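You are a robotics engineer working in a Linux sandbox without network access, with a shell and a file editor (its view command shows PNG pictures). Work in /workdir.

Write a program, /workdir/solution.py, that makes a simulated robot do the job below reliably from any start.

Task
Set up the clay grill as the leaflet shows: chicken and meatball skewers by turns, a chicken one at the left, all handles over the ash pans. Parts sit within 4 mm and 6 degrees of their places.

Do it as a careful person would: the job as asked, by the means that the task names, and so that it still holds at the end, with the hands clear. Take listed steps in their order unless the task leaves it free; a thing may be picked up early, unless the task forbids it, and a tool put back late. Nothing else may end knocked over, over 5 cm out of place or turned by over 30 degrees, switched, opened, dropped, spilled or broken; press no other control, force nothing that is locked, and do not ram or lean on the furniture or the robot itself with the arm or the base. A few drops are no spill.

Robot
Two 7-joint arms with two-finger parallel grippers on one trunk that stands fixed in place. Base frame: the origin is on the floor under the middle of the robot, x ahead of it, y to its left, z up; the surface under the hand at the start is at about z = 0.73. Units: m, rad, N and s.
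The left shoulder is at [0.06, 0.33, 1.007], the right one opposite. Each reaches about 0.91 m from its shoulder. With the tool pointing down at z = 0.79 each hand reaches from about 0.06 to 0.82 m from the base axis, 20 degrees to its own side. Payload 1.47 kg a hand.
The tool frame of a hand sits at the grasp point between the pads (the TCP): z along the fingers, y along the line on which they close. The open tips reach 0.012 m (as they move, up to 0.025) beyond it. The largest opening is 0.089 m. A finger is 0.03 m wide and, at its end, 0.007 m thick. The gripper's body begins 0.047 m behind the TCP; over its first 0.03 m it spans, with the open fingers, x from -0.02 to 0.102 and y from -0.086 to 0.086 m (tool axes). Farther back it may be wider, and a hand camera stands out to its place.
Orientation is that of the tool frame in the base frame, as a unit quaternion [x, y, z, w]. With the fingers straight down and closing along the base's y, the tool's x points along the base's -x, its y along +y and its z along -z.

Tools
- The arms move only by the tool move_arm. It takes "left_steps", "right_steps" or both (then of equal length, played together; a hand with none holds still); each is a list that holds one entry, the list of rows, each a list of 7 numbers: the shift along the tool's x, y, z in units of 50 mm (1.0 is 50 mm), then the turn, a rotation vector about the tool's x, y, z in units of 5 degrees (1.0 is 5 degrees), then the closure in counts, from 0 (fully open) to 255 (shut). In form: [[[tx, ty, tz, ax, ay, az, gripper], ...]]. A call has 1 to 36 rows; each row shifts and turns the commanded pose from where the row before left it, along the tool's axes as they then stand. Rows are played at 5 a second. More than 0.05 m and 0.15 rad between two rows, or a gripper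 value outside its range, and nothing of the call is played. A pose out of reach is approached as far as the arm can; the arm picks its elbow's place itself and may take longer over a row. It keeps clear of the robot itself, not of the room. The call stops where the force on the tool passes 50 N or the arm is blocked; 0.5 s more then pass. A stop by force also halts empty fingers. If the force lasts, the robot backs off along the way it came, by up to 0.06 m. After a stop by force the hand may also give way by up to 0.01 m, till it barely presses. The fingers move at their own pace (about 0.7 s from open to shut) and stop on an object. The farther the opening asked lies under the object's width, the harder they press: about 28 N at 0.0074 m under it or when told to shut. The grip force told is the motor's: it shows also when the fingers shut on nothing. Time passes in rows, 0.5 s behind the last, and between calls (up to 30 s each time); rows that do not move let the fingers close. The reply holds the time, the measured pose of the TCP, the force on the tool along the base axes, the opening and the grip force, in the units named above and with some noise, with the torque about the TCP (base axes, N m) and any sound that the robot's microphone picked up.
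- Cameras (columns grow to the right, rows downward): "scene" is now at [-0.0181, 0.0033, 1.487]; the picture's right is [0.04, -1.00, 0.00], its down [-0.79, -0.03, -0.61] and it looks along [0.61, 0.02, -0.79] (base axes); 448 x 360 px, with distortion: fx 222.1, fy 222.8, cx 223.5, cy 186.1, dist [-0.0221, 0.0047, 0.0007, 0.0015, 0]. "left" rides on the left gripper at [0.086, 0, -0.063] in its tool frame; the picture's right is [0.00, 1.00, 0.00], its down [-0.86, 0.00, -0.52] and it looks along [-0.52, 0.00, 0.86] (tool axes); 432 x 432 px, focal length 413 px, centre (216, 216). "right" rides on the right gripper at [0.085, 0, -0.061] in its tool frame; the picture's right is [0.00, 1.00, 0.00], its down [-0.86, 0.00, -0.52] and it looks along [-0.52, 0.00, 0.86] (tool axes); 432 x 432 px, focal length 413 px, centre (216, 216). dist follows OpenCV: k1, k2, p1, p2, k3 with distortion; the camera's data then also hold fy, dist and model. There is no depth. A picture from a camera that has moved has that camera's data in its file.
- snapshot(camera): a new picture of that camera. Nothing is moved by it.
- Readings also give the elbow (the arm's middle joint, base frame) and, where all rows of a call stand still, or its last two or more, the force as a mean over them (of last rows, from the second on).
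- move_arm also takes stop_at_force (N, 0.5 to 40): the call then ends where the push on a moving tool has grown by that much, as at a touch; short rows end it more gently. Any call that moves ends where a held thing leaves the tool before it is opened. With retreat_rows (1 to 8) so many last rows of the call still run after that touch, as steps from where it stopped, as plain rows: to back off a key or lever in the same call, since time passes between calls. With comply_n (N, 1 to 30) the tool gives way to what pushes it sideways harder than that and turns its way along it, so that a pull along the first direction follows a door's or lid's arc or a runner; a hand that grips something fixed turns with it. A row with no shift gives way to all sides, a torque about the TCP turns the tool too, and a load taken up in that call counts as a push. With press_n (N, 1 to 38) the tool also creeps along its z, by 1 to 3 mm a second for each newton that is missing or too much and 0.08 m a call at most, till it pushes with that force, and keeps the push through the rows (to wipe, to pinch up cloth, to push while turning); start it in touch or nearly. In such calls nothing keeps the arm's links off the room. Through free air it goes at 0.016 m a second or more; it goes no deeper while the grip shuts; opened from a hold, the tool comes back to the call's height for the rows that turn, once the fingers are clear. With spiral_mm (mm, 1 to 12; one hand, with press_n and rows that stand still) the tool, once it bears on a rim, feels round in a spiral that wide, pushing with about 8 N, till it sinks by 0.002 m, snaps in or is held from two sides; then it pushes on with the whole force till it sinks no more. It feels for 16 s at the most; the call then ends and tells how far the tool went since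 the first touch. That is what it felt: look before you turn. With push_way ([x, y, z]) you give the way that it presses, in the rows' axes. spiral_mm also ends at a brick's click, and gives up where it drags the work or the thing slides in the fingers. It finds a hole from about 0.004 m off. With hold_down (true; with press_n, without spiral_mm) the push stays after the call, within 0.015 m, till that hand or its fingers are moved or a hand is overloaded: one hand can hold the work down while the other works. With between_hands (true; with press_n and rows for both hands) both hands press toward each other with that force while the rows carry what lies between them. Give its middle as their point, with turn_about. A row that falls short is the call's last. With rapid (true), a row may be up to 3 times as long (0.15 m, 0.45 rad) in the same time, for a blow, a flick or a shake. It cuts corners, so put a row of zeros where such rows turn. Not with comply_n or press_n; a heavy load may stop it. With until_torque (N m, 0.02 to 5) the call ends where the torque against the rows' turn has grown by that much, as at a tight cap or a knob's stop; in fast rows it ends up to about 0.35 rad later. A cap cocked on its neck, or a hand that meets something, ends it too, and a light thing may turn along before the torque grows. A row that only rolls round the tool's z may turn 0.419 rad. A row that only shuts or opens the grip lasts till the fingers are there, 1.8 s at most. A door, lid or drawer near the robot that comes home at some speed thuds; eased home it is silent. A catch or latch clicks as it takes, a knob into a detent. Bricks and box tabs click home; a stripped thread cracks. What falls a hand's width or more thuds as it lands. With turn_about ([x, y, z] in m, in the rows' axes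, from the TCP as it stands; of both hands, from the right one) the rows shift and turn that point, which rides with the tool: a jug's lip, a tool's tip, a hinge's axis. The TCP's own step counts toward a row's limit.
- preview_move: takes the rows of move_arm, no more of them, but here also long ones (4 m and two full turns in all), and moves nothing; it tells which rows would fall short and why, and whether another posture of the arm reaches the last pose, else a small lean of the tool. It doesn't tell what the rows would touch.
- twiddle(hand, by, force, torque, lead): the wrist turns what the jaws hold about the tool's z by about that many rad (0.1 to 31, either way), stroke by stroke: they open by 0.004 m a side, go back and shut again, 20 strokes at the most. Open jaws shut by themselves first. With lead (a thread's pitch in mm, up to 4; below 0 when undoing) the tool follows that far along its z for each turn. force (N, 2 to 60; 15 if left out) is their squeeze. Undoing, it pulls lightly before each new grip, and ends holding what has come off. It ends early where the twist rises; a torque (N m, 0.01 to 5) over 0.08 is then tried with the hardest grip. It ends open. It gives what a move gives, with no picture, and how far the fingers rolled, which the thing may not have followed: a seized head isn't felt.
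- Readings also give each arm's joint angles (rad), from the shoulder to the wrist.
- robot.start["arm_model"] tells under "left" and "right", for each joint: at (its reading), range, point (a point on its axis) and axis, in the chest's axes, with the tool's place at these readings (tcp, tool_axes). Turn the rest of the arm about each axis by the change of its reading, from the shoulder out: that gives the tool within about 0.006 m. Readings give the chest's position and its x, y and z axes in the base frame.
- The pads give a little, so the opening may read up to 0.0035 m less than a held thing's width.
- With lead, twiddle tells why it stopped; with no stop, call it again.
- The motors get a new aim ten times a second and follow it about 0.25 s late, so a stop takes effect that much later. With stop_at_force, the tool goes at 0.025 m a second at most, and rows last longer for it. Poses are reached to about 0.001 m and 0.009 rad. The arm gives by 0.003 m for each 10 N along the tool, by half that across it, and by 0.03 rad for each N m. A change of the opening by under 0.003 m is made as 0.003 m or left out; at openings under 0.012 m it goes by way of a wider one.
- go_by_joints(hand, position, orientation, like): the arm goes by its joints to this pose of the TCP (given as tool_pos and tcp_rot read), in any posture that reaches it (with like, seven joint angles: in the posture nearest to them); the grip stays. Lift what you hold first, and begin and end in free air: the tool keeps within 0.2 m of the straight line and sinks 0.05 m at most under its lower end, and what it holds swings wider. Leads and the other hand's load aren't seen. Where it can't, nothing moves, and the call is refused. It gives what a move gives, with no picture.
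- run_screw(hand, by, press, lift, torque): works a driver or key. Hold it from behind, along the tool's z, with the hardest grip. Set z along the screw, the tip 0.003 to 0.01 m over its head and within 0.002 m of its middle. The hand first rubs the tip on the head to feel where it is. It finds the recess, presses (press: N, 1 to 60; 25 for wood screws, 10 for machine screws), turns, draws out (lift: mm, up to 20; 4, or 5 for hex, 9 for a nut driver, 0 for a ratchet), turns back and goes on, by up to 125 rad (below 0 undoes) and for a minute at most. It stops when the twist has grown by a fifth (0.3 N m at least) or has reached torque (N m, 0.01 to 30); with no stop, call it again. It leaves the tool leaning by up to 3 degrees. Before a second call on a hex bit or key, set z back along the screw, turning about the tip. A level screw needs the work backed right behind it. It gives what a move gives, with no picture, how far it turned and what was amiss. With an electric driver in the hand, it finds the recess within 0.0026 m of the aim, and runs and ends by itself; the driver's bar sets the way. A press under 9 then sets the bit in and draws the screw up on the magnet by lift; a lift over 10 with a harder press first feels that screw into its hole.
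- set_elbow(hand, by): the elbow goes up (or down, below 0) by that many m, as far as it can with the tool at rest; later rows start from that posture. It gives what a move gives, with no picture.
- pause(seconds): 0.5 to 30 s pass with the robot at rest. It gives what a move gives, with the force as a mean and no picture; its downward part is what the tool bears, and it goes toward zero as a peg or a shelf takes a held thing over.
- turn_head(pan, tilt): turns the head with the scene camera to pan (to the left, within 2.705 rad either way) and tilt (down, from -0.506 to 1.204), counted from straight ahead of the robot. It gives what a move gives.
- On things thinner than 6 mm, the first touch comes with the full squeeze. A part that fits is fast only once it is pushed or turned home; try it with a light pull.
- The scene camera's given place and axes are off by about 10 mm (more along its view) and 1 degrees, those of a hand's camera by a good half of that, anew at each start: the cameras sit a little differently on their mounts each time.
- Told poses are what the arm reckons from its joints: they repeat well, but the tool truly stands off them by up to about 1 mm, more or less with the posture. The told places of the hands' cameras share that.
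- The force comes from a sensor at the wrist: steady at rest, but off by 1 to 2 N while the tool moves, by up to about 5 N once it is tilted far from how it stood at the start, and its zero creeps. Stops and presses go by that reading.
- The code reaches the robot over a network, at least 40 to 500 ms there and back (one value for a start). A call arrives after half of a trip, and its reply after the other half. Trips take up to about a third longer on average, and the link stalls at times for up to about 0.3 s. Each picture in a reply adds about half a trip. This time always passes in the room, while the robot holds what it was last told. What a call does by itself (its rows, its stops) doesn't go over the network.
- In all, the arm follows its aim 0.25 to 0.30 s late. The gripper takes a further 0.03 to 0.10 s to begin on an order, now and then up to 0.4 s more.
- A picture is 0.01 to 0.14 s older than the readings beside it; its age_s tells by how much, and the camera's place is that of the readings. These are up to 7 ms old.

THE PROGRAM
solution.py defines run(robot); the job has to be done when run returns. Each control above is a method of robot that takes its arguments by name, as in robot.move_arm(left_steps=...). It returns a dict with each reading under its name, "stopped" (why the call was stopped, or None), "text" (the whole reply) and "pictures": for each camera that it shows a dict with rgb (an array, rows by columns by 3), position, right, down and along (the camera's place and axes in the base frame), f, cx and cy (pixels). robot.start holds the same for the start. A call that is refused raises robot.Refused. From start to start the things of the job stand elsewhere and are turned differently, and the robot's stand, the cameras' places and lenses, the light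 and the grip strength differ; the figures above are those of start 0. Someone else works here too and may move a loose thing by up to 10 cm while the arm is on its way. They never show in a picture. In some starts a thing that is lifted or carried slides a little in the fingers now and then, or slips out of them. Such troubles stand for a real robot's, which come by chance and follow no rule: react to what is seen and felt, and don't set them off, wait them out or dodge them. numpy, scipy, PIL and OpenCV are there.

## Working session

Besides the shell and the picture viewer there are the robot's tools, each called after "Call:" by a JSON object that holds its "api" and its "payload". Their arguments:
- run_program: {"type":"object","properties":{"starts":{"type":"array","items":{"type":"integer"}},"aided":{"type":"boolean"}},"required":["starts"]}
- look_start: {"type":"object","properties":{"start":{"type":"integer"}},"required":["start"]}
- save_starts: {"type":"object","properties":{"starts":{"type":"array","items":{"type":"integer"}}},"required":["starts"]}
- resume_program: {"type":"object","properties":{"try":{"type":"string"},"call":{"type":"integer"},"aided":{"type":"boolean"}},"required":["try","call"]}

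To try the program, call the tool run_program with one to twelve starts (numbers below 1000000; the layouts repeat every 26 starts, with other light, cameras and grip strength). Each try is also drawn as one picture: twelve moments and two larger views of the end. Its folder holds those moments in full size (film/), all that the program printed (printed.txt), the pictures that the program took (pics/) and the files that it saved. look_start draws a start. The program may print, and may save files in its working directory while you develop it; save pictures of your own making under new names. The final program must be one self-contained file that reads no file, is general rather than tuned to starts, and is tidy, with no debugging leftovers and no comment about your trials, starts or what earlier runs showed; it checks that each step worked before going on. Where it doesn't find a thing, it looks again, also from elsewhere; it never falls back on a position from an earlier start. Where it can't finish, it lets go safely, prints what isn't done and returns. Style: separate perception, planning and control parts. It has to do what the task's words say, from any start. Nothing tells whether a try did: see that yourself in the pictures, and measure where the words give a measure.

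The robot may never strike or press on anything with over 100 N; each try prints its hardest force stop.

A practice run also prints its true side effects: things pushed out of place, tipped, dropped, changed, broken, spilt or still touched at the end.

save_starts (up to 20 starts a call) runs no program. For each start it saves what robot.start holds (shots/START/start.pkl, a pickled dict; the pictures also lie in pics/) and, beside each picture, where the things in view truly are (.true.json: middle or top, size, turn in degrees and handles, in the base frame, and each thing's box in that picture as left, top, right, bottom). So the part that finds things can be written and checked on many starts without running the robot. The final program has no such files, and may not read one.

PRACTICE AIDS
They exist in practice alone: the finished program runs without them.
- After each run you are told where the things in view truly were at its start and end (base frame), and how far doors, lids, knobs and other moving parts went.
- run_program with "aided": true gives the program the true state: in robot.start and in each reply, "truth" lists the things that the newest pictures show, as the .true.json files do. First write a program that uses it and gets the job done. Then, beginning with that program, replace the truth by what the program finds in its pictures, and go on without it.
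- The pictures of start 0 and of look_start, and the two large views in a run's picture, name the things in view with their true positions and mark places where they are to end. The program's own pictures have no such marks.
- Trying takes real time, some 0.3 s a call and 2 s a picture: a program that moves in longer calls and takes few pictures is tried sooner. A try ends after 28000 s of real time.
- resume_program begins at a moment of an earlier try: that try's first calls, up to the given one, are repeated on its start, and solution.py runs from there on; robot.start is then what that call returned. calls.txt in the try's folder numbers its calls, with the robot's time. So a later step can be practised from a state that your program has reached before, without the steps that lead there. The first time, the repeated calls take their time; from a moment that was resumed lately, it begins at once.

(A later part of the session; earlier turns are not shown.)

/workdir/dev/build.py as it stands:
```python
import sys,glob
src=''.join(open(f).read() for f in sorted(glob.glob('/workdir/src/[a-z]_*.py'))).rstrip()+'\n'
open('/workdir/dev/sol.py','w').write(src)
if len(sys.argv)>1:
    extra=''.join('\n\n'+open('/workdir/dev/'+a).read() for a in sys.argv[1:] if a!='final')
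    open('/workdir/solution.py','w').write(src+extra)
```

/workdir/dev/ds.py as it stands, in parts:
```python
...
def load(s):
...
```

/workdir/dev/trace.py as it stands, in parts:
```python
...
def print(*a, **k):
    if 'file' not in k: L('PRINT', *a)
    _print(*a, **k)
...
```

```bash
cd /workdir; cat src/e_control.py src/f_scout.py
```

```text
# ------------------------------------------------------------------------------------------------
# Control
# ------------------------------------------------------------------------------------------------

ROWS_PER_CALL = 36
REST_JOINTS = [0.2, -0.4, -0.4, 2.2, -0.15, 1.3, -0.25]


class Trouble(Exception):
    """A step went wrong and can be tried anew."""


class GiveUp(Exception):
    """The job cannot be finished."""


def eased(length):
    """Shares of a way that is so many full rows long, starting and ending gently."""
    count = int(np.ceil(length)) + 2
    speed = np.minimum(np.minimum(np.arange(count), np.arange(count)[::-1]) + 0.5, 2)
    return np.cumsum(speed) / speed.sum()


class Arm:
    """One arm with its hand and camera. aim is the commanded pose, pose the measured one."""

    def __init__(self, robot, side, things):
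        self.robot, self.side = robot, side
        self.sign = 1 if side == "left" else -1
        start = robot.start
        self._read(start)
        self.aim, self.asked = self.pose, self.opening
        self.camera = Camera(start["pictures"][side], self.pose)
        shoulder = np.array(start["arm_model"][side]["point"][0]) @ start["chest axes"] + start["chest position"]
        self.planner = Planner(shoulder * 1000, things)
        self.rest = shift(380, self.sign * 420, 1040) @ POINT_DOWN
        self.load = self.load_pose = self.load_width = None

    def _read(self, reply):
        self.pose = shift(*np.array(reply[f"{self.side}_tool_pos"]) * 1000)
        self.pose[:3, :3] = Rotation.from_quat(reply[f"{self.side}_tcp_rot"]).as_matrix()
        self.opening = reply[f"{self.side}_gripper_width"] * 1000
        self.force = np.array(reply[f"{self.side}_ft_force"])
        self.joints = np.array(reply[f"{self.side}_joint angles"])

    def play(self, poses, **options):
        """Moves through the poses, one a row; returns why the arm stopped early, or None."""
        closure = float(np.clip(255 * (1 - self.asked / FULL_OPENING), 0, 255))
        for first in range(0, len(poses), ROWS_PER_CALL):
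            rows = []
            for pose in poses[first:first + ROWS_PER_CALL]:
                rows.append([*map(float, step_of(inv(self.aim) @ pose) / [50, 50, 50, 5, 5, 5]), closure])
                self.aim = pose
            reply = self.robot.move_arm(**{f"{self.side}_steps": [rows]}, **options)
            self._read(reply)
            if reply["stopped"]:
                self.aim = self.pose
            if self.load and self.opening < self.load_width - 7:
                self.load.pose, self.load = self.pose @ self.load_pose, None
                raise Trouble("it slipped out of the fingers")
            if reply["stopped"]:
                return reply["stopped"]
        return None

    def glide(self, corners, pace=1.0):
        """Moves through free air, straight from corner to corner."""
        calls, last = [[]], self.aim
        for corner in corners:
            length = way_length(last, corner, 42 * pace, 6.5 * pace)
            if length > 0.002:
                poses = self.planner.line(last, corner, eased(length)) if length > 0.35 else [corner]
                if calls[-1] and len(calls[-1]) + len(poses) > ROWS_PER_CALL:
                    calls.append([])
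                calls[-1] += poses
                last = corner
        for poses in calls:
            stop = self.play(poses)
            if stop:
                raise Trouble(f"the arm was stopped: {stop}")
        self.aim = between(self.aim, self.pose, 0.6)

    def travel(self, goal):
        opening = self.load_width if self.load else max(self.opening, self.asked)
        self.glide(self.planner.route(self.aim, goal, opening, self.load, self.load_pose), 0.8 if self.load else 1.0)

    def feel(self, corners, force):
        """Moves slowly from corner to corner, the last stretch most gently; true if it met that force.

        No row is shorter than 2.4 mm: the arm leaves out steps of less than a millimetre a tick.
        """
        poses, last = [], self.aim
        for corner in corners:
            if corner is corners[-1]:
                count = max(1, int(way_length(last, corner, 2.4, 1.0)))
            else:
                count = int(np.ceil(way_length(last, corner, 5.0, 2.5)))
            poses += [between(last, corner, (i + 1) / count) for i in range(count)]
            last = corner
        return self.play(poses, stop_at_force=force) is not None

    def grip(self, opening):
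        self.asked = opening
        self.play([self.aim])

    def open_fully(self):
        """Rises until there is room for the open hand; the fingers open with the next move."""
        if self.asked < FULL_OPENING:
            above = [self.planner.in_reach(shift(z=height) @ self.aim, 0.3) for height in range(0, 175, 25)]
            self.glide([next((tool for tool in above if self.planner.room(tool, FULL_OPENING, 3) >= 3), above[-1])])
            self.asked = FULL_OPENING

    def release(self, way_out):
        """Lets go of the load where it is and draws back by that shift."""
        self.load.pose, self.load = self.pose @ self.load_pose, None
        self.grip(max(self.load_width, self.opening) + RELEASE_PLAY + 1)
        self.glide([shift(*way_out) @ self.aim], 0.4)

    def look(self):
        self._read(self.robot.pause(seconds=0.5))
        picture = self.robot.snapshot(camera=self.side)["pictures"][self.side]
        view = View(picture, self.camera, self.pose[:3, 3], self.opening)
        self.pose = view.tool
        self.aim = between(self.aim, self.pose, 0.8)
        return view

    def take_rest_posture(self):
        """Turns the wrist so that the camera is on the far side, where the joints have most room."""
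        for _ in range(2):
            try:
                self._read(self.robot.go_by_joints(hand=self.side, position=(self.rest[:3, 3] / 1000).tolist(),
                                                   orientation=[1, 0, 0, 0], like=REST_JOINTS))
                self.aim = self.pose
                return
            except self.robot.Refused:
                self.glide([shift(*(self.rest - self.aim)[:3, 3]) @ self.aim])

    def park(self):
        if way_length(self.aim, self.rest, 10, 3) > 1:
            self.open_fully()
            self.travel(self.rest)
            if np.abs(self.joints - REST_JOINTS).max() > 0.5:
                self.take_rest_posture()


# ------------------------------------------------------------------------------------------------
# Looking round
# ------------------------------------------------------------------------------------------------

FIXTURES = ((LEAFLET, 1), (BOARD, 2), (CARTON, 1))
PARTS = ((PAN, 2), (GRATE, 2), (COAL, 6), (RAIL, 2), (CHICKEN, 3), (MEATBALLS, 3))
FIRST_SPOTS = ((500, 420), (800, 420), (790, 130), (500, 130))
MORE_SPOTS = ((420, 540), (660, 560), (850, 520), (840, 280), (650, 280), (640, 20), (420, 20), (420, 280))
SURVEY_HEIGHT = 420.0
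CAMERA_PLUMB = 31.0
FLAT_PLAY = (3, 3, 0, 0, 0, 2)
SEAT_PLAY = {PAN: (4, 0.7, 0, 0, 0, 0.3), RAIL: (1, 1.5, 3, 1.2, 0, 0.3)}


class Scout:
    """Looks with the hand cameras and keeps the list of things up to date. arm is the working arm."""

    def __init__(self, robot):
        self.things = []
        self.arms = [Arm(robot, side, self.things) for side in ("left", "right")]
        self.arm = None
        self.grill = None

    def call(self, arm):
        """Makes that arm the working one; the other goes out of the way. A wrist bent backward is set right."""
        if self.arm and (arm is not self.arm or self.arm.joints[5] < 0):
            self.arm.park()
        self.arm = arm

    def look_at(self, point, distances, stances):
        arm = self.arm
        tool = arm.planner.viewpoint(arm.camera, np.array(point), distances, stances)
        if tool is None:
            return None
        arm.open_fully()
        arm.travel(tool)
        return arm.look()

    def sweep(self, arm, spots):
        """Views of these spots of the table from above."""
        self.call(arm)
        heights, stances = (SURVEY_HEIGHT, SURVEY_HEIGHT + 50), [(0, -CAMERA_PLUMB, 0), (0, -45, 0)]
        return [view for view in (self.look_at([x, y, TABLE_Z], heights, stances) for x, y in spots) if view]

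    def arms_in_turn(self):
        return sorted(self.arms, key=lambda arm: arm is not self.arm)

    def halves(self, spots):
        """For each arm, the spots on its side of the table."""
        return [(arm, [(x, arm.sign * y) for x, y in spots]) for arm in self.arms_in_turn()]

    def take_stock(self):
        for arm in self.arms:
            arm.take_rest_posture()
        for spots in (FIRST_SPOTS, MORE_SPOTS, FIRST_SPOTS):
            views = [view for half in self.halves(spots) for view in self.sweep(*half)]
            if self.set_up_cameras(views):
                self.find_things(views)
                self.search(self.halves(MORE_SPOTS) + self.halves(FIRST_SPOTS), views)
                return
        raise GiveUp("the cameras do not make out the grill")

    def set_up_cameras(self, views):
        """Finds the grill, and learns from it where the cameras truly sit; true if that worked."""
        self.things[:] = find(GRILL, views, 1, [])
        if not self.things:
            return False
        self.grill = self.things[0]
        self.things += find(LEAFLET, views, 1, self.things)
        if not all(self.set_up_camera(arm) for arm in self.arms_in_turn()):
            return False
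        del self.things[1:]
        return True

    def set_up_camera(self, arm):
        self.call(arm)
        point = carry(self.grill.pose, UP * 100)
        views = []
        for distance in (240, 280):
            views.append(self.look_at(point, (distance + 60, distance + 90), [(0, -40, 0)]))
            for lean, yaw in ((15, 80), (12, 0), (15, -80)):
                views.append(self.look_at(point, (distance, distance + 30), [arm.planner.leaning(point, lean, yaw)]))
            fit = calibrate(arm.camera, [view for view in views if view], self.grill.pose)
            if fit and fit.fair:
                self.grill.pose = fit.pose
                return True
        return False

    def count(self, shape):
        return sum(thing.shape is shape for thing in self.things)

    def missing(self):
        return [shape for shape, count in PARTS if self.count(shape) < count]

    def around(self, thing):
        return [other for other in self.things if other is not thing and norm(other.middle - thing.middle) < 350]

    def on_grill(self, thing):
        x, y, z = carry(inv(self.grill.pose), thing.middle)
        return z > 30 and abs(x) < 90 and abs(y) < 160

    def lies_right(self, thing):
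        """Whether the thing is at the height of what is under it, as far as that is known."""
        boards = [board for board in self.things if board.shape is BOARD]
        if thing.shape is BOARD or len(boards) < 2:
            return True
        inside = min(BOARD.solid.distance(carry(inv(b.pose), thing.middle[None]) * [1, 1, 0] + UP)[0] for b in boards)
        return (inside < 0) == (thing.pose[2, 3] > TABLE_Z + 1)

    def find_things(self, views):
        for shape, count in FIXTURES + PARTS:
            for level in (BOARD_Z, TABLE_Z) if shape in SKEWERS else (TABLE_Z, BOARD_Z):
                if self.count(shape) < count:
                    found = find(shape, views, count - self.count(shape), self.things, level)
                    self.things += filter(self.lies_right, found)

    def check(self, thing, views):
        return locate(thing.shape, thing.pose, views, (1, 1, 0, 0, 0, 0.5), self.around(thing))

    def forget_moved(self, views):
        """Drops the loose things whose places the views show to be empty."""
        for thing in list(self.things):
            if thing.top < TABLE_Z + 40:
                fit = self.check(thing, views)
                if fit.points > 0.3 * len(thing.shape.points) and fit.match < 0.3:
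                    self.things.remove(thing)

    def search(self, sweeps, views=(), at_least=0):
        """Takes one sweep after the other, that many at least, until no part is missing."""
        for done, sweep in enumerate(sweeps):
            if done >= at_least and not self.missing():
                return
            views = [*views, *self.sweep(*sweep)]
            if views:
                self.forget_moved(views)
                self.find_things(views)
        if self.missing():
            raise GiveUp(f"one {self.missing()[0].name} is not to be found")

    def look_round(self, shape, place, thorough):
        """Looks for a lost thing near that place, however it may lie; true if it is there."""
        x, y = min(place[0], 820), place[1]
        self.call(min(self.arms, key=lambda arm: norm(arm.planner.shoulder - place) - 150 * (arm is self.arm)))
        views = self.sweep(self.arm, [(x, y)])
        levels = (TABLE_Z, BOARD_Z) if views and not thorough else ()
        flat = (thing for level in levels for thing in find(shape, views, 1, self.things, level))
        found = next((thing for thing in flat if self.lies_right(thing) and self.check(thing, views).firm), None)
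        if not found:
            for lean in (18, -18):
                stances = [(lean, -50, 0), (lean, -25, 0), (lean, -60, 0)]
                views += filter(None, [self.look_at([x, y, TABLE_Z + 50], (370, 420), stances)])
            found = hunt(shape, views, self.things) if views else None
        if found:
            self.things.append(found)
            self.forget_moved(views)
        return found is not None

    def seek(self, part, thorough):
        """Finds a part anew, looking first where it was and then at the grill; returns it as it now lies."""
        if part in self.things:
            self.things.remove(part)
        known = list(self.things)
        if not self.look_round(part.shape, part.middle, thorough):
            self.look_round(part.shape, self.grill.middle, thorough)
        self.search(self.halves(FIRST_SPOTS) + self.halves(MORE_SPOTS), at_least=2 if thorough else 0)
        found = [thing for thing in self.things if thing.shape is part.shape and thing not in known]
        return min(found, key=lambda thing: norm(thing.middle - part.middle))

    def move_grill(self, pose):
        change = pose @ inv(self.grill.pose)
        for thing in [thing for thing in self.things if self.on_grill(thing)]:
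            thing.pose = change @ thing.pose

    def inspect(self, swing=0):
        """Looks at the whole grill and takes its place anew, as this arm reckons it; returns the view."""
        for found_anew in (False, True):
            stances = [stance_of(self.grill.pose @ turn(z=swing) @ turn(y=-tilt) @ POINT_DOWN)[3:] for tilt in (48, 40)]
            view = self.look_at(carry(self.grill.pose, np.array([-22, 0, 100])), (330, 370), stances)
            if view:
                seated = [thing for thing in self.things if thing.seat]
                fit = locate(GRILL, self.grill.pose, [view], (2, 2, 0, 0, 0, 0.4), seated)
                if fit.firm or (fit.fair and found_anew):
                    self.move_grill(fit.pose)
                    return view
            x, y, _ = self.grill.middle
            for grill in find(GRILL, self.sweep(self.arm, [(x - 60, y), (x + 60, y)]), 1, []):
                self.move_grill(grill.pose)
        raise GiveUp("the grill is not to be found")

    def sight(self, part, seat, views):
        """Takes the part's pose from the views, if they show it in or near that seat."""
        place = seat.moved(self.grill.pose).nearest(part.pose)
        others = self.around(part)
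        guesses = ((place, SEAT_PLAY.get(part.shape, FLAT_PLAY)), (place, (5, 5, 5, 6, 6, 6)),
                   (part.pose, (5, 5, 5, 6, 6, 6)), (place, (14, 14, 10, 12, 12, 15)))
        for guess, spread in guesses:
            fit = locate(part.shape, guess, views, spread, others)
            seen = Thing(part.shape, fit.pose)
            twin = any(overlap(seen, other) for other in others if other.shape is part.shape)
            if fit.firm and not twin and opaque(part.shape, fit, views, others):
                part.pose = fit.pose
                return True
        return False
```

```bash
cd /workdir; cat src/g_job.py; cat dev/trace.py; cat dev/x6.py; cat dev/t22.py; cat dev/t19.py; cat dev/t16.py
```

```text
# ------------------------------------------------------------------------------------------------
# The job
# ------------------------------------------------------------------------------------------------

LOOK_HEIGHT = 45.0
MOST_TRIES = 14
MOST_REPAIRS = 6


class Job:
    """Brings the parts to their seats one by one. troubles counts what went wrong at the present seat."""

    def __init__(self, robot):
        self.scout = Scout(robot)
        self.pending = leaflet_steps()
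        self.troubles = 0
        self.origin = None
        self.refused = robot.Refused

    @property
    def arm(self):
        return self.scout.arm

    @property
    def wary(self):
        """A fit that is only fair counts as a trouble, until fresh looks have not made it better."""
        return self.troubles < 2

    def plan(self, part, seat):
        """The arm and the transfer that bring the part to its seat, or else nearer to it; or None."""
        arms, grill = self.scout.arms, self.scout.grill.pose
        seat, planners = seat.moved(grill), [arm.planner for arm in arms]
        stops = [perch.moved(grill) for perch in perches() if part.shape is RAIL and not upright(part.pose)]
        for direct in (True, False):
            options = [(arm, arm.planner.transfer(part, seat) if direct
                        else arm.planner.staging(part, seat, planners, stops)) for arm in arms]
            options = [(arm, transfer, direct) for arm, transfer in options if transfer]
            if options:
                return min(options, key=lambda option: option[1].cost - 0.7 * (option[0] is self.arm))
        return None

    def candidates(self, seat):
        """The loose parts for that seat: first those on the grill, then from its side of the table inward."""
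        scout = self.scout
        place = carry(scout.grill.pose @ seat.pose, seat.shape.middle)
        side = 0 if seat.shape in SKEWERS else np.sign(seat.pose[1, 3])

        def merit(thing):
            aside, distance = thing.middle[1] - scout.grill.middle[1], norm(thing.middle - place)
            if scout.on_grill(thing):
                return 2000 - distance
            return (side * aside if side else abs(aside)) - distance / 100

        loose = [thing for thing in scout.things if thing.shape is seat.shape and not thing.seat]
        return sorted(loose, key=merit, reverse=True)

    def choose(self, favourite, seat):
        """That part or else another one for which there is a plan, and the plan."""
        for part in dict.fromkeys([favourite, *self.candidates(seat)]):
            plan = self.plan(part, seat)
            if plan:
                return part, plan
        return favourite, None

    def shove(self, part):
        """Pushes a part that cannot be taken where it lies out into the open."""
        for arm in self.scout.arms_in_turn():
            way = None if self.scout.on_grill(part) else arm.planner.shove(part)
            if way:
                start, end = way
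                self.scout.call(arm)
                arm.grip(0)
                arm.travel(shift(z=LOOK_HEIGHT) @ start)
                if not arm.feel([shift(z=5) @ start, start], 5):
                    arm.feel([between(start, end, 0.9), end], 6)
                    part.pose = shift(*(arm.pose - start)[:2, 3]) @ part.pose
                arm.glide([shift(z=LOOK_HEIGHT) @ between(arm.aim, start, 0.05)], 0.5)
                return
        raise GiveUp(f"there is no way to take hold of a {part.shape.name}")

    def pick(self, part, pickup, lift):
        """Takes hold of the part and lifts it; false if it lies so far off that the grasp needs a new plan."""
        arm, on_grill = self.arm, self.scout.on_grill(part)
        arm.asked = pickup.opening
        planned = part.pose @ pickup.approach
        arm.travel(shift(*lift) @ planned)
        spread = (4, 4, 0, 0, 0, 2) if part.flat else (2, 2, 1.5, 1.5, 1.5, 1.5)
        fit = locate(part.shape, part.pose, [arm.look()], spread, self.scout.around(part))
        if fit.firm or (fit.fair and not self.wary):
            part.pose = fit.pose
        elif not on_grill:
            raise Trouble("it is not where it was")
        tool = part.pose @ pickup.approach
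        if way_length(planned, tool, 3, 2) > 1:
            return False
        out = lift / norm(lift)
        arm.glide([shift(*32 * out) @ tool])
        arm.feel([shift(*5 * out) @ tool, tool], 5)
        if way_length(arm.pose, tool, 2.5, 2) > 1:
            arm.glide([shift(*lift) @ tool])
            raise Trouble("the fingers met something on their way")
        error = step_of(inv(tool) @ arm.pose) * [1, 0, 1, 0, 1, 0]
        arm.grip(0)
        if not -5.5 < arm.opening - pickup.width < pickup.opening - pickup.width - 5:
            arm.grip(pickup.opening)
            arm.glide([shift(*lift) @ tool])
            raise Trouble("the fingers did not get hold of it")
        arm.load, arm.load_pose, arm.load_width = part, inv(pickup.hold @ pose_of(error)), arm.opening
        self.origin = arm.pose if part.flat else None
        arm.glide([shift(*lift) @ arm.aim], 0.3)
        return True

    def take_aim(self, goal):
        """Finds how the load lies in the fingers; returns the goal as the same view shows the grill."""
        arm, scout = self.arm, self.scout
        part, view = arm.load, arm.look()
        guess, fingers = view.tool @ arm.load_pose, view.tool @ shift(z=15)
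        fit = locate(part.shape, guess, [view], (1.5, 0.5, 1.5, 0.3, 2, 0.3), frame=fingers)
        if not fit.firm:
            fit = locate(part.shape, guess, [view], (8, 0.5, 8, 0.3, 12, 0.3), frame=fingers)
        if fit.firm:
            arm.load_pose = inv(view.tool) @ fit.pose
        elif self.wary:
            raise Trouble("it does not lie in the fingers as it should")
        part.pose = view.tool @ arm.load_pose
        blinds = [part] + [thing for thing in scout.things if thing.seat]
        fit = locate(GRILL, scout.grill.pose, [view], (1.2, 1.2, 0, 0, 0, 0.15), blinds)
        if fit.firm:
            return goal.moved(fit.pose @ inv(scout.grill.pose))
        if fit.points > 2 * FEW_POINTS and self.wary:
            raise Trouble("the grill is not where it was")
        return goal

    def put(self, goal):
        """Brings the load to the goal by feel and lets go of it there."""
        arm, on_grill = self.arm, self.scout.on_grill(Thing(goal.shape, goal.pose))
        depth = norm(goal.way_out)
        out = goal.way_out / depth
        for _ in range(3):
            arm.travel(goal.way[0] @ inv(arm.load_pose))
            aimed = self.take_aim(goal) if on_grill else goal
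            *way, home = (pose @ inv(arm.load_pose) for pose in aimed.way)
            arm.glide([way[1]], 0.5)
            arm.feel([*way[2:], shift(*-goal.overshoot * out) @ home], goal.push)
            if (arm.pose - home)[:3, 3] @ out < goal.slack and way_length(arm.pose, home, 20, 10) < 1:
                arm.release(out * min(depth, 62))
                return
            arm.glide([shift(*out * ((way[0] - arm.pose)[:3, 3] @ out)) @ arm.aim], 0.4)
        raise Trouble("it does not go in")

    def set_down(self):
        """Puts the load back where it lay on the table, or else on a free spot."""
        arm, origin, self.origin = self.arm, self.origin, None
        if origin is not None:
            goal = table_seat(arm.load.shape, origin @ arm.load_pose)
        else:
            goal = arm.planner.free_spot(arm.load, arm.load_pose, arm.load_width)
        if goal is None:
            raise GiveUp("there is no free spot on the table")
        self.put(goal)

    def move(self, part, seat, arm, transfer, direct):
        """Carries out a plan; true if the part was let go of in its seat."""
        self.scout.call(arm)
        lift = seat.moved(self.scout.grill.pose).way_out if self.scout.on_grill(part) else UP * LOOK_HEIGHT
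        if not self.pick(part, transfer.pickup, lift):
            return False
        self.put(transfer.goal)
        return direct

    def relocate(self, part, seat):
        """Finds the grill and the part anew; returns the part as it now lies, and the views of the grill."""
        scout = self.scout
        if not self.wary:
            self.arm.park()
        views = [scout.inspect()]
        if scout.on_grill(part):
            if scout.sight(part, seat, views):
                return part, views
            views.append(scout.inspect(swing=-30 * self.arm.sign))
            if scout.sight(part, seat, views):
                return part, views
        return scout.seek(part, thorough=not self.wary), views

    def install(self, seat):
        """Brings a part to the seat; returns the views that show it there."""
        self.troubles = 0
        part = self.candidates(seat)[0]
        # A rail's notches repeat, so a close look cannot tell whether it was shifted lengthwise.
        unsure = self.scout.on_grill(part) or part.shape is RAIL
        for _ in range(MOST_TRIES):
            try:
                if self.arm.load:
                    self.set_down()
                if unsure:
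                    part, views = self.relocate(part, seat)
                    if seat.moved(self.scout.grill.pose).holds(part):
                        part.seat = seat
                        return views
                part, plan = self.choose(part, seat)
                if plan:
                    unsure = self.move(part, seat, *plan)
                else:
                    self.shove(part)
                    unsure = True
            except Trouble as trouble:
                print(f"{seat.name}: {trouble}")
                self.troubles += 1
                unsure = True
        raise GiveUp(f"the {seat.name} does not go into its place")

    def disturbed(self, shape, views):
        """Frees and returns the seats of that shape's layer whose parts the views no longer show in them."""
        scout, seats = self.scout, []
        layer = SKEWERS if shape in SKEWERS else (shape,)
        for part in [thing for thing in scout.things if thing.seat and thing.shape in layer]:
            if not (scout.sight(part, part.seat, views) and part.seat.moved(scout.grill.pose).holds(part)):
                seats.append(part.seat)
                part.seat = None
        return seats

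    def clear_hands(self):
        arm = self.arm
        if arm.load:
            try:
                self.set_down()
            except (Trouble, GiveUp):
                if arm.load:
                    arm.feel([shift(z=TABLE_Z - (arm.pose @ arm.load_pose)[2, 3]) @ arm.aim], 4)
                    arm.release(UP * LOOK_HEIGHT)
        arm.park()

    def run(self):
        try:
            self.scout.take_stock()
            for _ in range(len(self.pending) + MOST_REPAIRS):
                if self.pending:
                    views = self.install(self.pending[0])
                    self.pending[:1] = self.disturbed(self.pending[0].shape, views)
        except (GiveUp, Trouble, self.refused) as reason:
            print(f"Stopped: {reason}.")
        try:
            if self.arm:
                self.clear_hands()
        except (Trouble, self.refused) as reason:
            print(f"The hands may not be clear: {reason}.")
        print(f"Not done: {', '.join(seat.name for seat in self.pending)}." if self.pending else "The grill is set up.")


def run(robot):
    Job(robot).run()
# ---- practice-only tracing
import os, time, pickle, traceback, functools, json
np.set_printoptions(linewidth=220, formatter={'float': lambda x: f'{x:.1f}'})
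START = int(os.getcwd().split('start')[-1].split('_')[0]) if 'start' in os.getcwd() else -1
_log = open('log.txt', 'w', buffering=1)
S = dict(t=0.0, n=0, v=0, truth=None, views={}, wall=time.time())
def L(*a): print(f"[{S['n']:3d} {S['t']:6.1f}]", *a, file=_log)
class Spy:
    def __init__(s, r): s._r = r; s.start = r.start; s.Refused = r.Refused
    def __getattr__(s, name):
        f = getattr(s._r, name)
        def g(**k):
            r = f(**k); S['n'] += 1; S['t'] = r.get('time', S['t'])
            if r.get('truth'): S['truth'] = r['truth']
            if name == 'snapshot': S['pic'] = r['pictures'][k['camera']]
            elif name == 'move_arm':
                a = 'left' if 'left_steps' in k else 'right'; rows = k[a + '_steps'][0]
                o = {q: v for q, v in k.items() if 'steps' not in q}
                L(f"    mv {a[0]} n={len(rows)} {' '.join(f'{q[:4]}{v}' for q, v in o.items())} p={np.array(r[a+'_tool_pos'])*1e3} F={r[a+'_ft_force']} M={r[a+'_moment']} w={r[a+'_gripper_width']*1e3:.1f}/{r[a+'_grasp_force']}", ('STOP ' + r['stopped'].replace('the force on the tool changed by as much as was asked', 'touch')[8:]) if r['stopped'] else '',
                  *[l for l in r['text'].split('\n') if l and not l.startswith(('left_', 'right_', 'time', 'chest', 'head', 'left joints', 'right joints', 'stopped in row'))])
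            elif name != 'pause': L('   ', name, r['stopped'] or '')
            return r
        return g
def wrap(owner, name, after=None, before=None):
    f = owner[name] if isinstance(owner, dict) else getattr(owner, name)
    @functools.wraps(f)
    def g(*a, **k):
        if before: before(*a, **k)
        t = time.process_time(); r = f(*a, **k); S['dt'] = time.process_time() - t
        if after: after(r, *a, **k)
        return r
    owner.__setitem__(name, g) if isinstance(owner, dict) else setattr(owner, name, g)
def _look(v, arm):
    S['v'] += 1; v.id = S['v']
    p = dict(S['pic']); rgb = p.pop('rgb')
    cv2.imwrite(f'v{v.id:03d}.png', np.ascontiguousarray(rgb[:, :, ::-1]))
    pickle.dump(dict(pic=p, side=arm.side, mount=arm.camera.mount, error=arm.camera.error, pos=arm.pose[:3, 3], opening=arm.opening, truth=S['truth'],
                     things=[(t.shape.name, t.pose, bool(t.seat)) for t in arm.planner.things], fits=[]), open(f'v{v.id:03d}.pkl', 'wb'))
    L(f'  view {v.id} {arm.side[0]}', stance_of(v.tool), 'aimerr', (arm.pose - arm.aim)[:3, 3], 'J', *(f'{j:.2f}' for j in arm.joints))
wrap(Arm, 'look', _look)
def _loc(fit, shape, guess, views, spread, others=(), frame=None):
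    if len(views) == 1 and hasattr(views[0], 'id') and S.get('on') and not S.get('seek') and not S.get('quiet'):
        fr = guess @ shift(*shape.middle) if frame is None else frame
        L(f'  fit {shape.name} v{views[0].id} match={fit.match:.2f}/{fit.weakest:.2f}/{fit.points} step={step_of(inv(fr) @ fit.pose @ inv(guess) @ fr)} at={step_of(fit.pose)}')
        f = f'v{views[0].id:03d}.pkl'; d = pickle.load(open(f, 'rb'))
        d['fits'].append(dict(shape=shape.name, guess=guess, pose=fit.pose, spread=spread, frame=frame, others=[(t.shape.name, t.pose) for t in others])); pickle.dump(d, open(f, 'wb'))
wrap(globals(), 'locate', _loc)
wrap(globals(), 'calibrate', lambda fit, cam, *a: L('calibrated', step_of(cam.error), fit and (step_of(fit.pose), fit.match)))
def _stock(r, job):
    S['on'] = True
    for t in job.things: L('  thing', t.shape.name, step_of(t.pose))
    pickle.dump([(t.shape.name, t.pose) for t in job.things], open('world.pkl', 'wb'))
wrap(Scout, 'take_stock', _stock)
wrap(Job, 'install', before=lambda job, seat, *a: L('INSTALL', seat.name, f"wall {time.time()-S['wall']:.0f}"))
wrap(Job, 'plan', lambda r, job, part, *a: L('  plan', f"{S['dt']:.1f}s", step_of(part.pose), r and (r[0].side, 'direct' if r[2] else 'stage', f'cost {r[1].cost:.1f} w {r[1].pickup.width} open {r[1].pickup.opening:.0f}', stance_of(part.pose @ r[1].pickup.approach), stance_of(r[1].goal.pose @ r[1].pickup.hold))))
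wrap(Planner, 'shove', lambda r, pl, t: L('PRINT shove', f"{S['dt']:.0f}s", r and (stance_of(r[0]), r[1][:2, 3])))
wrap(Job, 'pick', before=lambda job, part, p, *a: L('  PICK', stance_of(part.pose @ p.approach)))
wrap(Job, 'put', before=lambda job, g, *a: L('  PUT', step_of(g.pose)))
wrap(Scout, 'seek', before=lambda job, part, *a, **k: L('  SEEK', part.middle, k))
def _sight(r, sc, part, seat, views):
    S['quiet'] = False
    m = shift(*part.shape.middle); off = step_of(inv(seat.moved(sc.grill.pose).nearest(part.pose) @ m) @ part.pose @ m)
    if not r or not part.seat or not seat.moved(sc.grill.pose).holds(part): L('  CHECK', seat.name, 'seen' if r else 'UNSEEN', off)
def _sight0(sc, part, *a): S['quiet'] = bool(part.seat)
wrap(Scout, 'sight', _sight, _sight0)
wrap(Arm, 'feel', lambda r, arm, c, *a: L('      felt', 'TOUCH' if r else '', (arm.pose - c[-1])[:3, 3], step_of(arm.pose @ inv(c[-1]))[3:], 'F', arm.force))
wrap(Planner, 'route', lambda r, *a: S['dt'] > 1.5 and L(f"  route {S['dt']:.1f}s"))
_print = print
def print(*a, **k):
    if 'file' not in k: L('PRINT', *a)
    _print(*a, **k)
_run = run
def run(robot):
    try: _run(Spy(robot))
    except Exception:
        L(traceback.format_exc()); _print(traceback.format_exc()[-700:])
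    _print(f"sim {S['t']:.0f}s calls {S['n']} views {S['v']} wall {time.time()-S['wall']:.0f}s")

def _seek0(job, *a, **k): S['seek'] = True; S['had'] = list(job.things)
def _seek1(r, job, *a, **k):
    S['seek'] = False
    L('  FOUND', [(t.shape.name, step_of(t.pose)) for t in job.things if t not in S['had']], 'dropped', [t.shape.name for t in S['had'] if t not in job.things])
wrap(Scout, 'seek', _seek1, _seek0)
def _hunt(r, shape, views, known):
    L('  HUNT', shape.name, [v.id for v in views], f"{S['dt']:.0f}s", r and (r.middle, f'yaw {r.yaw:.0f} up', r.pose[2, :3] * 10, f'bottom {r.bottom:.1f}'))
    pickle.dump(dict(shape=shape.name, ids=[v.id for v in views], known=[(t.shape.name, t.pose) for t in known], pose=r and r.pose), open(f'hunt{views[0].id:03d}.pkl', 'wb'))
wrap(globals(), 'hunt', _hunt)
# ---- practice-only fault injection: one drop at a random point of each carry
CUR = dict(seat=None, done=set(), armed=False)
RNG = np.random.default_rng(START + 7)
wrap(Job, 'install', before=lambda job, seat: CUR.update(seat=seat.name))
_travel = Arm.travel
def travel(self, goal):
    if self.load and CUR['seat'] not in CUR['done'] and RNG.random() < 0.8:
        corners = self.planner.route(self.aim, goal, self.load_width, self.load, self.load_pose)
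        poses, last = [], self.aim
        for c in corners:
            n = way_length(last, c, 42 * .8, 6.5 * .8)
            if n > 0.35: poses += self.planner.line(last, c, eased(n)); last = c
        if poses:
            CUR['done'].add(CUR['seat'])
            k = int(len(poses) * RNG.uniform(0.25, 0.97)); poses = poses[:k + 3][-999:]
            shut, opn = 255.0, float(255 * (1 - (self.load_width + 14) / FULL_OPENING))
            rows = []
            for i, p in enumerate(poses):
                rows.append([*map(float, step_of(inv(self.aim) @ p) / [50, 50, 50, 5, 5, 5]), shut if i < k else opn]); self.aim = p
            for i in range(0, len(rows), 36):
                r = self.robot.move_arm(**{f'{self.side}_steps': [rows[i:i + 36]]}); self._read(r)
            self.aim = self.pose
            self.load.pose, self.load = self.pose @ self.load_pose, None
            self.asked = self.load_width + 14
            raise Trouble(f'dropped on purpose {k}/{len(poses)}')
    _travel(self, goal)
Arm.travel = travel
MOST_TRIES = 9
_install = Job.install
def install(self, seat):
    try: return _install(self, seat)
    except GiveUp as e:
        print('SKIP', seat.name, e)
        if self.arm.load: self.clear_hands()
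        for t in self.scout.things:
            if t.shape is seat.shape and not t.seat and self.scout.on_grill(t): t.seat = seat
        PARTS[[p[0] for p in PARTS].index(seat.shape)][1] = self.scout.count(seat.shape)
        return None
Job.install = install
PARTS = [list(p) for p in PARTS]
Scout.find_things.__globals__['FIXTURES'] = list(FIXTURES)
_dist = Job.disturbed
Job.disturbed = lambda self, shape, views: _dist(self, shape, views) if views else []
# see-through share of real seated parts and of fits at their empty seats, in inspect views
from rp import *
from multiprocessing import Pool
sol.DBG=1
def work(run):
    out=[]; n=len(glob.glob(f'/workdir/runs/{run}/v*.pkl'))
    for i in range(17,n+1):
        d=rd(run,i); T=things(d['things'])
        if not T or not d['fits'] or d['fits'][0]['shape']!='grill' or d['pos'][2]<1000: continue
        G=d['fits'][0]['pose']; ch=G@inv(T[0].pose)
        for t in T:
            if t is T[0] or t.middle[2]>770: t.pose=ch@t.pose
        v=view(run,i); steps=leaflet_steps()
        mes=[[t for t in T if t.shape is s.shape and norm(t.middle-carry(G@s.pose,s.shape.middle))<12] for s in steps]
        nxt=[j for j,m in enumerate(mes) if not m][:1]; cur=steps[(nxt or [18])[0]-1].shape
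        for j,(s,me) in enumerate(zip(steps,mes)):
            if s.shape is COAL or not((me and (s.shape is cur or {s.shape,cur}<=set(SKEWERS))) or j in nxt): continue
            place=G@s.pose; others=[t for t in T if t not in me and norm(t.middle-place[:3,3])<350]
            for k,(guess,spread) in enumerate(((place,SEAT_PLAY.get(s.shape,FLAT_PLAY)),(place,(5,5,5,6,6,6)),(place,(14,14,10,12,12,15)))):
                if me and k: break
                f=locate(s.shape,guess,[v],spread,others); th=Thing(s.shape,f.pose)
                if any(overlap(th,o) for o in others if o.shape is s.shape): continue
                if me or f.firm: out.append((run,i,s.shape.name,bool(me),k,f.firm,s.moved(G).holds(th),*opaque(s.shape,f,[v],others)))
    return out
if __name__=='__main__':
    runs=[r.split('/')[-1] for r in glob.glob('/workdir/runs/01[24]_*')]
    with Pool(2) as p: R=sum(p.map(work,runs),[])
    for name in sorted({r[2] for r in R}):
        for real in (1,0):
            A=np.array([r[5:] for r in R if r[2]==name and r[3]==real],float)
            if len(A): print(name,real,len(A),'firm',A[:,0].sum(),'holds',A[:,1].sum(),'match',np.percentile(A[:,2],[0,50,100]),'diff',np.percentile(A[:,2]-A[:,3],[0,5,50,95,100]),'n',np.percentile(A[:,4],[0,50,100]))
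from rp import *
for run,shape,ids in (('014_start36',RAIL,(61,62,72)),('013_start27',RAIL,(72,75,79)),('013_start28',PAN,(20,24,33))):
    cams=cams_of(run); vs=[view(run,i,cams) for i in ids]; known=things(vs[0].d['things'])
    r=hunt(shape,vs,known); W=known+[r]; G=W[0].pose
    seat=[s for s in leaflet_steps() if s.shape is shape][-1].moved(G)
    pls=[Planner(np.array([60,s*330,1007.]),W) for s in (1,-1)]
    stops=[p.moved(G) for p in perches() if shape is RAIL and not upright(r.pose)]
    for pl in pls:
        t=time.time(); pk=pl.pickups(r); print(run,len(pk),end=' ')
        tr=pl.transfer(r,seat) or pl.staging(r,seat,pls,stops)
        print(tr and (tr.goal.name,round(tr.cost,1),tr.pickup.opening,stance_of(r.pose@tr.pickup.approach),stance_of(tr.goal.pose@tr.pickup.hold)),'%.1f'%(time.time()-t))
        if not tr: t=time.time(); w=pl.shove(r); print('   shove',w and (stance_of(w[0]),w[1][:3,3]),'%.1f'%(time.time()-t))
from rp import *
import sys
F=pickle.load(open('/tmp/fails1.pkl','rb'))
for name,W in F:
    T=things(W); sh=COAL if 'coal' in name else CHICKEN if 'chick' in name else MEATBALLS
    p=[t for t in T if t.shape is sh and not t.seat][0]; t0=time.time()
    for s in (1,-1):
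        r=Planner(np.array([60,330*s,1007.]),T).shove(p)
        if r: break
    print(name,step_of(inv(T[0].pose)@p.pose)[[0,1,5]].round(),s,r and (stance_of(r[0]).round(),(r[1]-r[0])[:2,3].round()),round(time.time()-t0,1))
```

```bash
cd /workdir/dev; cat rp.py; cat sv.py; cat dr.py; sed -i 's/^    for name in sorted.*/    pickle.dump(R,open("\/tmp\/ph.pkl","wb"))\n&/' t22.py; python3 build.py >/dev/null; time python3 t22.py
```

```text
# helpers for traced runs
from ds import *
import glob
SH={s.name:s for s in (GRILL,PAN,GRATE,COAL,RAIL,LEAFLET,CARTON,BOARD,MEATBALLS,CHICKEN)}
def rd(run,i): return pickle.load(open(f'/workdir/runs/{run}/v{i:03d}.pkl','rb'))
def cams_of(run):
    cams={}
    for f in sorted(glob.glob(f'/workdir/runs/{run}/v*.pkl'))[:45]:
        d=pickle.load(open(f,'rb')); c=Camera.__new__(Camera); c.mount,c.error,c.calibrated=d['mount'],d['error'],True; cams[d['side']]=c
    return cams
def view(run,i,cams=None):
    d=rd(run,i); p=d['pic']; p['rgb']=cv2.imread(f'/workdir/runs/{run}/v{i:03d}.png')[:,:,::-1].copy()
    if cams: c=cams[d['side']]
    else:
        c=Camera.__new__(Camera); c.mount,c.error,c.calibrated=d['mount'],d['error'],True
    v=View(p,c,d['pos'],d['opening']); v.d=d; v.id=i
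    return v
def things(d): return [Thing(SH[t[0]],*t[1:]) for t in d]
def label(m,s):
    cv2.putText(m,s,(4,16),cv2.FONT_HERSHEY_SIMPLEX,0.55,(0,255,255),1,cv2.LINE_AA); return m
def sheet(ims,cols,out='/tmp/m.png'):
    while len(ims)%cols: ims.append(np.zeros_like(ims[0]))
    cv2.imwrite(out,np.vstack([np.hstack(ims[i:i+cols]) for i in range(0,len(ims),cols)]))
if __name__=='__main__':
    import sys
    run,cols,scale=sys.argv[1],int(sys.argv[2]),float(sys.argv[3]); ims=[]
    for i in map(int,sys.argv[4:]):
        v=view(run,i); f=v.d['fits']
        last={}
        for q in f: last[q['shape']]=q
        m=None
        for q in last.values():
            if m is not None: v.image_keep=v.image
            mm=draw(v,[(SH[q['shape']],q['pose'])],scale,things(q['others']))
            if m is None: m=mm; base=draw(v,[],scale)
            else: ch=(mm!=base).any(2); m[ch]=mm[ch]
        if m is None: m=draw(v,[],scale)
        ims.append(label(m,f'v{i} '+' '.join(k[:7] for k in last)))
    sheet(ims,cols)
# sv.py cols scale run:id[:nextid] ... ; overlays the loose things known at the next view, near the view's centre
from rp import *
import sys,os
cols,scale=int(sys.argv[1]),float(sys.argv[2]); ims=[]
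for a in sys.argv[3:]:
    p=a.split(':'); run=p[0] if '_' in p[0] else '016_start'+p[0]; i=int(p[1]); v=view(run,i)
    T=things(rd(run,int(p[2]))['things']) if len(p)>2 else []
    items=[(t.shape,t.pose) for t in T if not t.seat and t.shape not in (GRILL,LEAFLET,CARTON,BOARD)]
    items+=[] if len(p)>2 else [(SH[q['shape']],q['pose']) for q in v.d['fits'][-1:] if q['shape']!='grill']
    m=draw(v,items,scale,[t for t in T if t.shape is GRILL]); m=(255*(m/255.)**0.85).astype(np.uint8)
    ims.append(label(m,f'{run[-2:]} v{i}'))
sheet(ims,cols)
import sys,re
# one line per install of a traced run: drops and what followed
for run in sys.argv[1:]:
    print('==',run); line=''
    def out():
        if 'drop' in line or 'slip' in line or '!' in line:
            parts=line.split(' ; '); o=[]
            for p in parts:
                if o and o[-1][0]==re.sub(r'\d+','',p) and p[0]=='!': o[-1][2]+=1
                else: o.append([re.sub(r'\d+','',p),p,1])
            print(' '.join(p+(f'x{n}' if n>1 else '') for _,p,n in o)[:int(__import__('os').environ.get('W',330))])
    for l in open(f'/workdir/runs/{run}/log.txt'):
        t=l[12:].strip()
        if t.startswith('INSTALL'): out(); line=re.sub(r' wall.*','',t[8:]).replace('charcoal stick','coal').replace(' skewer in notch','')+':'
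        elif t.startswith('HUNT'):
            m=re.search(r'\[(\d+).*?\] \d+s (.*)',t); n=[float(x) for x in re.findall(r'-?\d+\.?\d*',m[2])]
            line+=f' ; H{m[1]}'+(f'({n[0]:.0f},{n[1]:.0f},{n[2]:.0f} y{n[3]:.0f} u{n[4]:.0f},{n[5]:.0f},{n[6]:.0f})' if n else '-')
        elif t.startswith('FOUND') and 'H' not in line.split(' ; ')[-1] and line.count(';'): line+=' ; F'
        elif t.startswith('PRINT'):
            s=t[6:].split(': ')[-1]
            s='drop' if 'on purpose' in s else 'slip' if 'slipped' in s else '!SKIP '+s[-22:] if 'SKIP' in t else '!shove'+('-' if 'None' in s else '+') if 'shove' in s else '!'+s[-16:].replace(' ','_')
            line+=' ; '+s
    out()
ash pan 1 49 firm 49.0 holds 49.0 match [0.65 0.81 0.92] diff [0.42 0.56 0.8  0.89 0.92] n [15. 17. 31.]
ash pan 0 36 firm 36.0 holds 2.0 match [0.52 0.63 0.77] diff [-0.48 -0.47 -0.34  0.64  0.71] n [ 0.  9. 22.]
chicken skewer 1 190 firm 190.0 holds 190.0 match [0.7  0.92 0.99] diff [0.44 0.54 0.64 0.77 0.83] n [113. 143. 219.]
chicken skewer 0 27 firm 27.0 holds 0.0 match [0.51 0.59 0.71] diff [-0.41 -0.4  -0.26 -0.17 -0.08] n [ 42. 133. 168.]
fire grate 1 44 firm 44.0 holds 44.0 match [0.79 0.87 0.94] diff [0.53 0.57 0.69 0.85 0.88] n [150.  193.5 212. ]
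meatball skewer 1 76 firm 76.0 holds 76.0 match [0.7  0.94 0.99] diff [0.27 0.34 0.53 0.65 0.68] n [120.  158.5 229. ]
meatball skewer 0 19 firm 19.0 holds 0.0 match [0.51 0.81 1.  ] diff [-0.4  -0.35 -0.09  1.    1.  ] n [  0.   3. 146.]
skewer rail 1 47 firm 46.0 holds 46.0 match [0.4  0.95 0.98] diff [-0.36  0.75  0.81  0.86  0.87] n [ 33.  64. 382.]
skewer rail 0 55 firm 55.0 holds 0.0 match [0.5  0.66 0.76] diff [-0.44 -0.39 -0.25 -0.11 -0.09] n [226. 254. 309.]
real	0m41.749s
user	1m7.391s
sys	0m2.828s
```

```bash
cd /workdir/dev; python3 -c "
import pickle
R=pickle.load(open('/tmp/ph.pkl','rb'))
for r in R:
    if not r[3] and r[2] in('ash pan','meatball skewer'): print(r[0][-7:],r[1],r[2][:4],r[4],r[6],'%.2f %.2f %d'%r[7:])
    if r[3] and not r[5]: print('REAL',r)
"
```

```text
start38 19 ash  1 False 0.66 0.70 10
start38 72 meat 2 False 0.51 0.83 115
start36 21 ash  1 False 0.63 0.00 1
start36 21 ash  2 False 0.64 0.75 4
_start6 21 ash  1 False 0.70 0.70 10
_start6 21 ash  2 False 0.56 1.00 3
_start7 19 ash  0 False 0.57 0.44 9
_start7 19 ash  1 False 0.56 1.00 1
_start7 19 ash  2 False 0.59 1.00 3
_start7 69 meat 2 False 0.51 0.85 130
start34 19 ash  1 False 0.71 0.00 0
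start34 21 ash  1 False 0.54 1.00 1
start34 80 meat 2 False 0.82 0.88 8
start31 19 ash  0 False 0.54 1.00 9
start31 19 ash  1 False 0.62 0.00 0
start31 19 ash  2 False 0.63 1.00 4
start31 20 ash  1 False 0.65 1.00 16
start31 88 meat 2 False 0.81 0.67 3
start31 91 meat 2 False 1.00 0.00 0
_start9 19 ash  0 True 0.58 1.00 15
_start9 19 ash  1 False 0.65 1.00 15
_start9 19 ash  2 False 0.77 1.00 19
REAL ('012_start9', 56, 'skewer rail', True, 0, np.False_, np.False_, np.float64(0.39565217391304347), np.float64(0.7575757575757576), 33)
start33 19 ash  1 False 0.70 1.00 9
start33 19 ash  2 False 0.56 1.00 9
start33 73 meat 2 False 0.77 0.00 0
start32 19 ash  0 False 0.52 0.78 9
start32 19 ash  1 False 0.68 0.00 0
start32 19 ash  2 False 0.66 1.00 4
start32 21 ash  1 False 0.52 1.00 1
start32 76 meat 2 False 0.61 0.94 145
start32 82 meat 2 False 0.96 0.00 0
_start4 19 ash  0 False 0.58 1.00 22
_start4 19 ash  1 False 0.66 1.00 16
_start4 67 meat 2 False 0.66 0.90 132
_start5 19 ash  0 False 0.63 1.00 9
_start5 19 ash  1 False 0.56 1.00 6
_start5 19 ash  2 False 0.60 0.00 0
_start5 76 meat 2 False 0.53 0.87 114
_start5 79 meat 2 False 0.56 0.96 110
_start5 82 meat 2 False 0.95 0.00 0
_start8 19 ash  0 False 0.57 1.00 9
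_start8 19 ash  1 False 0.68 0.89 19
_start8 19 ash  2 False 0.67 0.89 19
_start8 70 meat 2 False 0.91 1.00 3
_start8 73 meat 2 False 1.00 0.00 0
start37 19 ash  1 False 0.69 1.00 10
start37 19 ash  2 False 0.62 1.00 1
start37 68 meat 2 False 0.87 1.00 1
start37 71 meat 2 False 0.60 0.91 94
start30 19 ash  0 True 0.52 1.00 15
start30 20 ash  1 False 0.70 0.95 19
start30 20 ash  2 False 0.72 0.95 19
start30 80 meat 2 False 0.59 0.78 146
start30 83 meat 2 False 0.99 0.00 0
start30 86 meat 2 False 0.93 0.00 0
```

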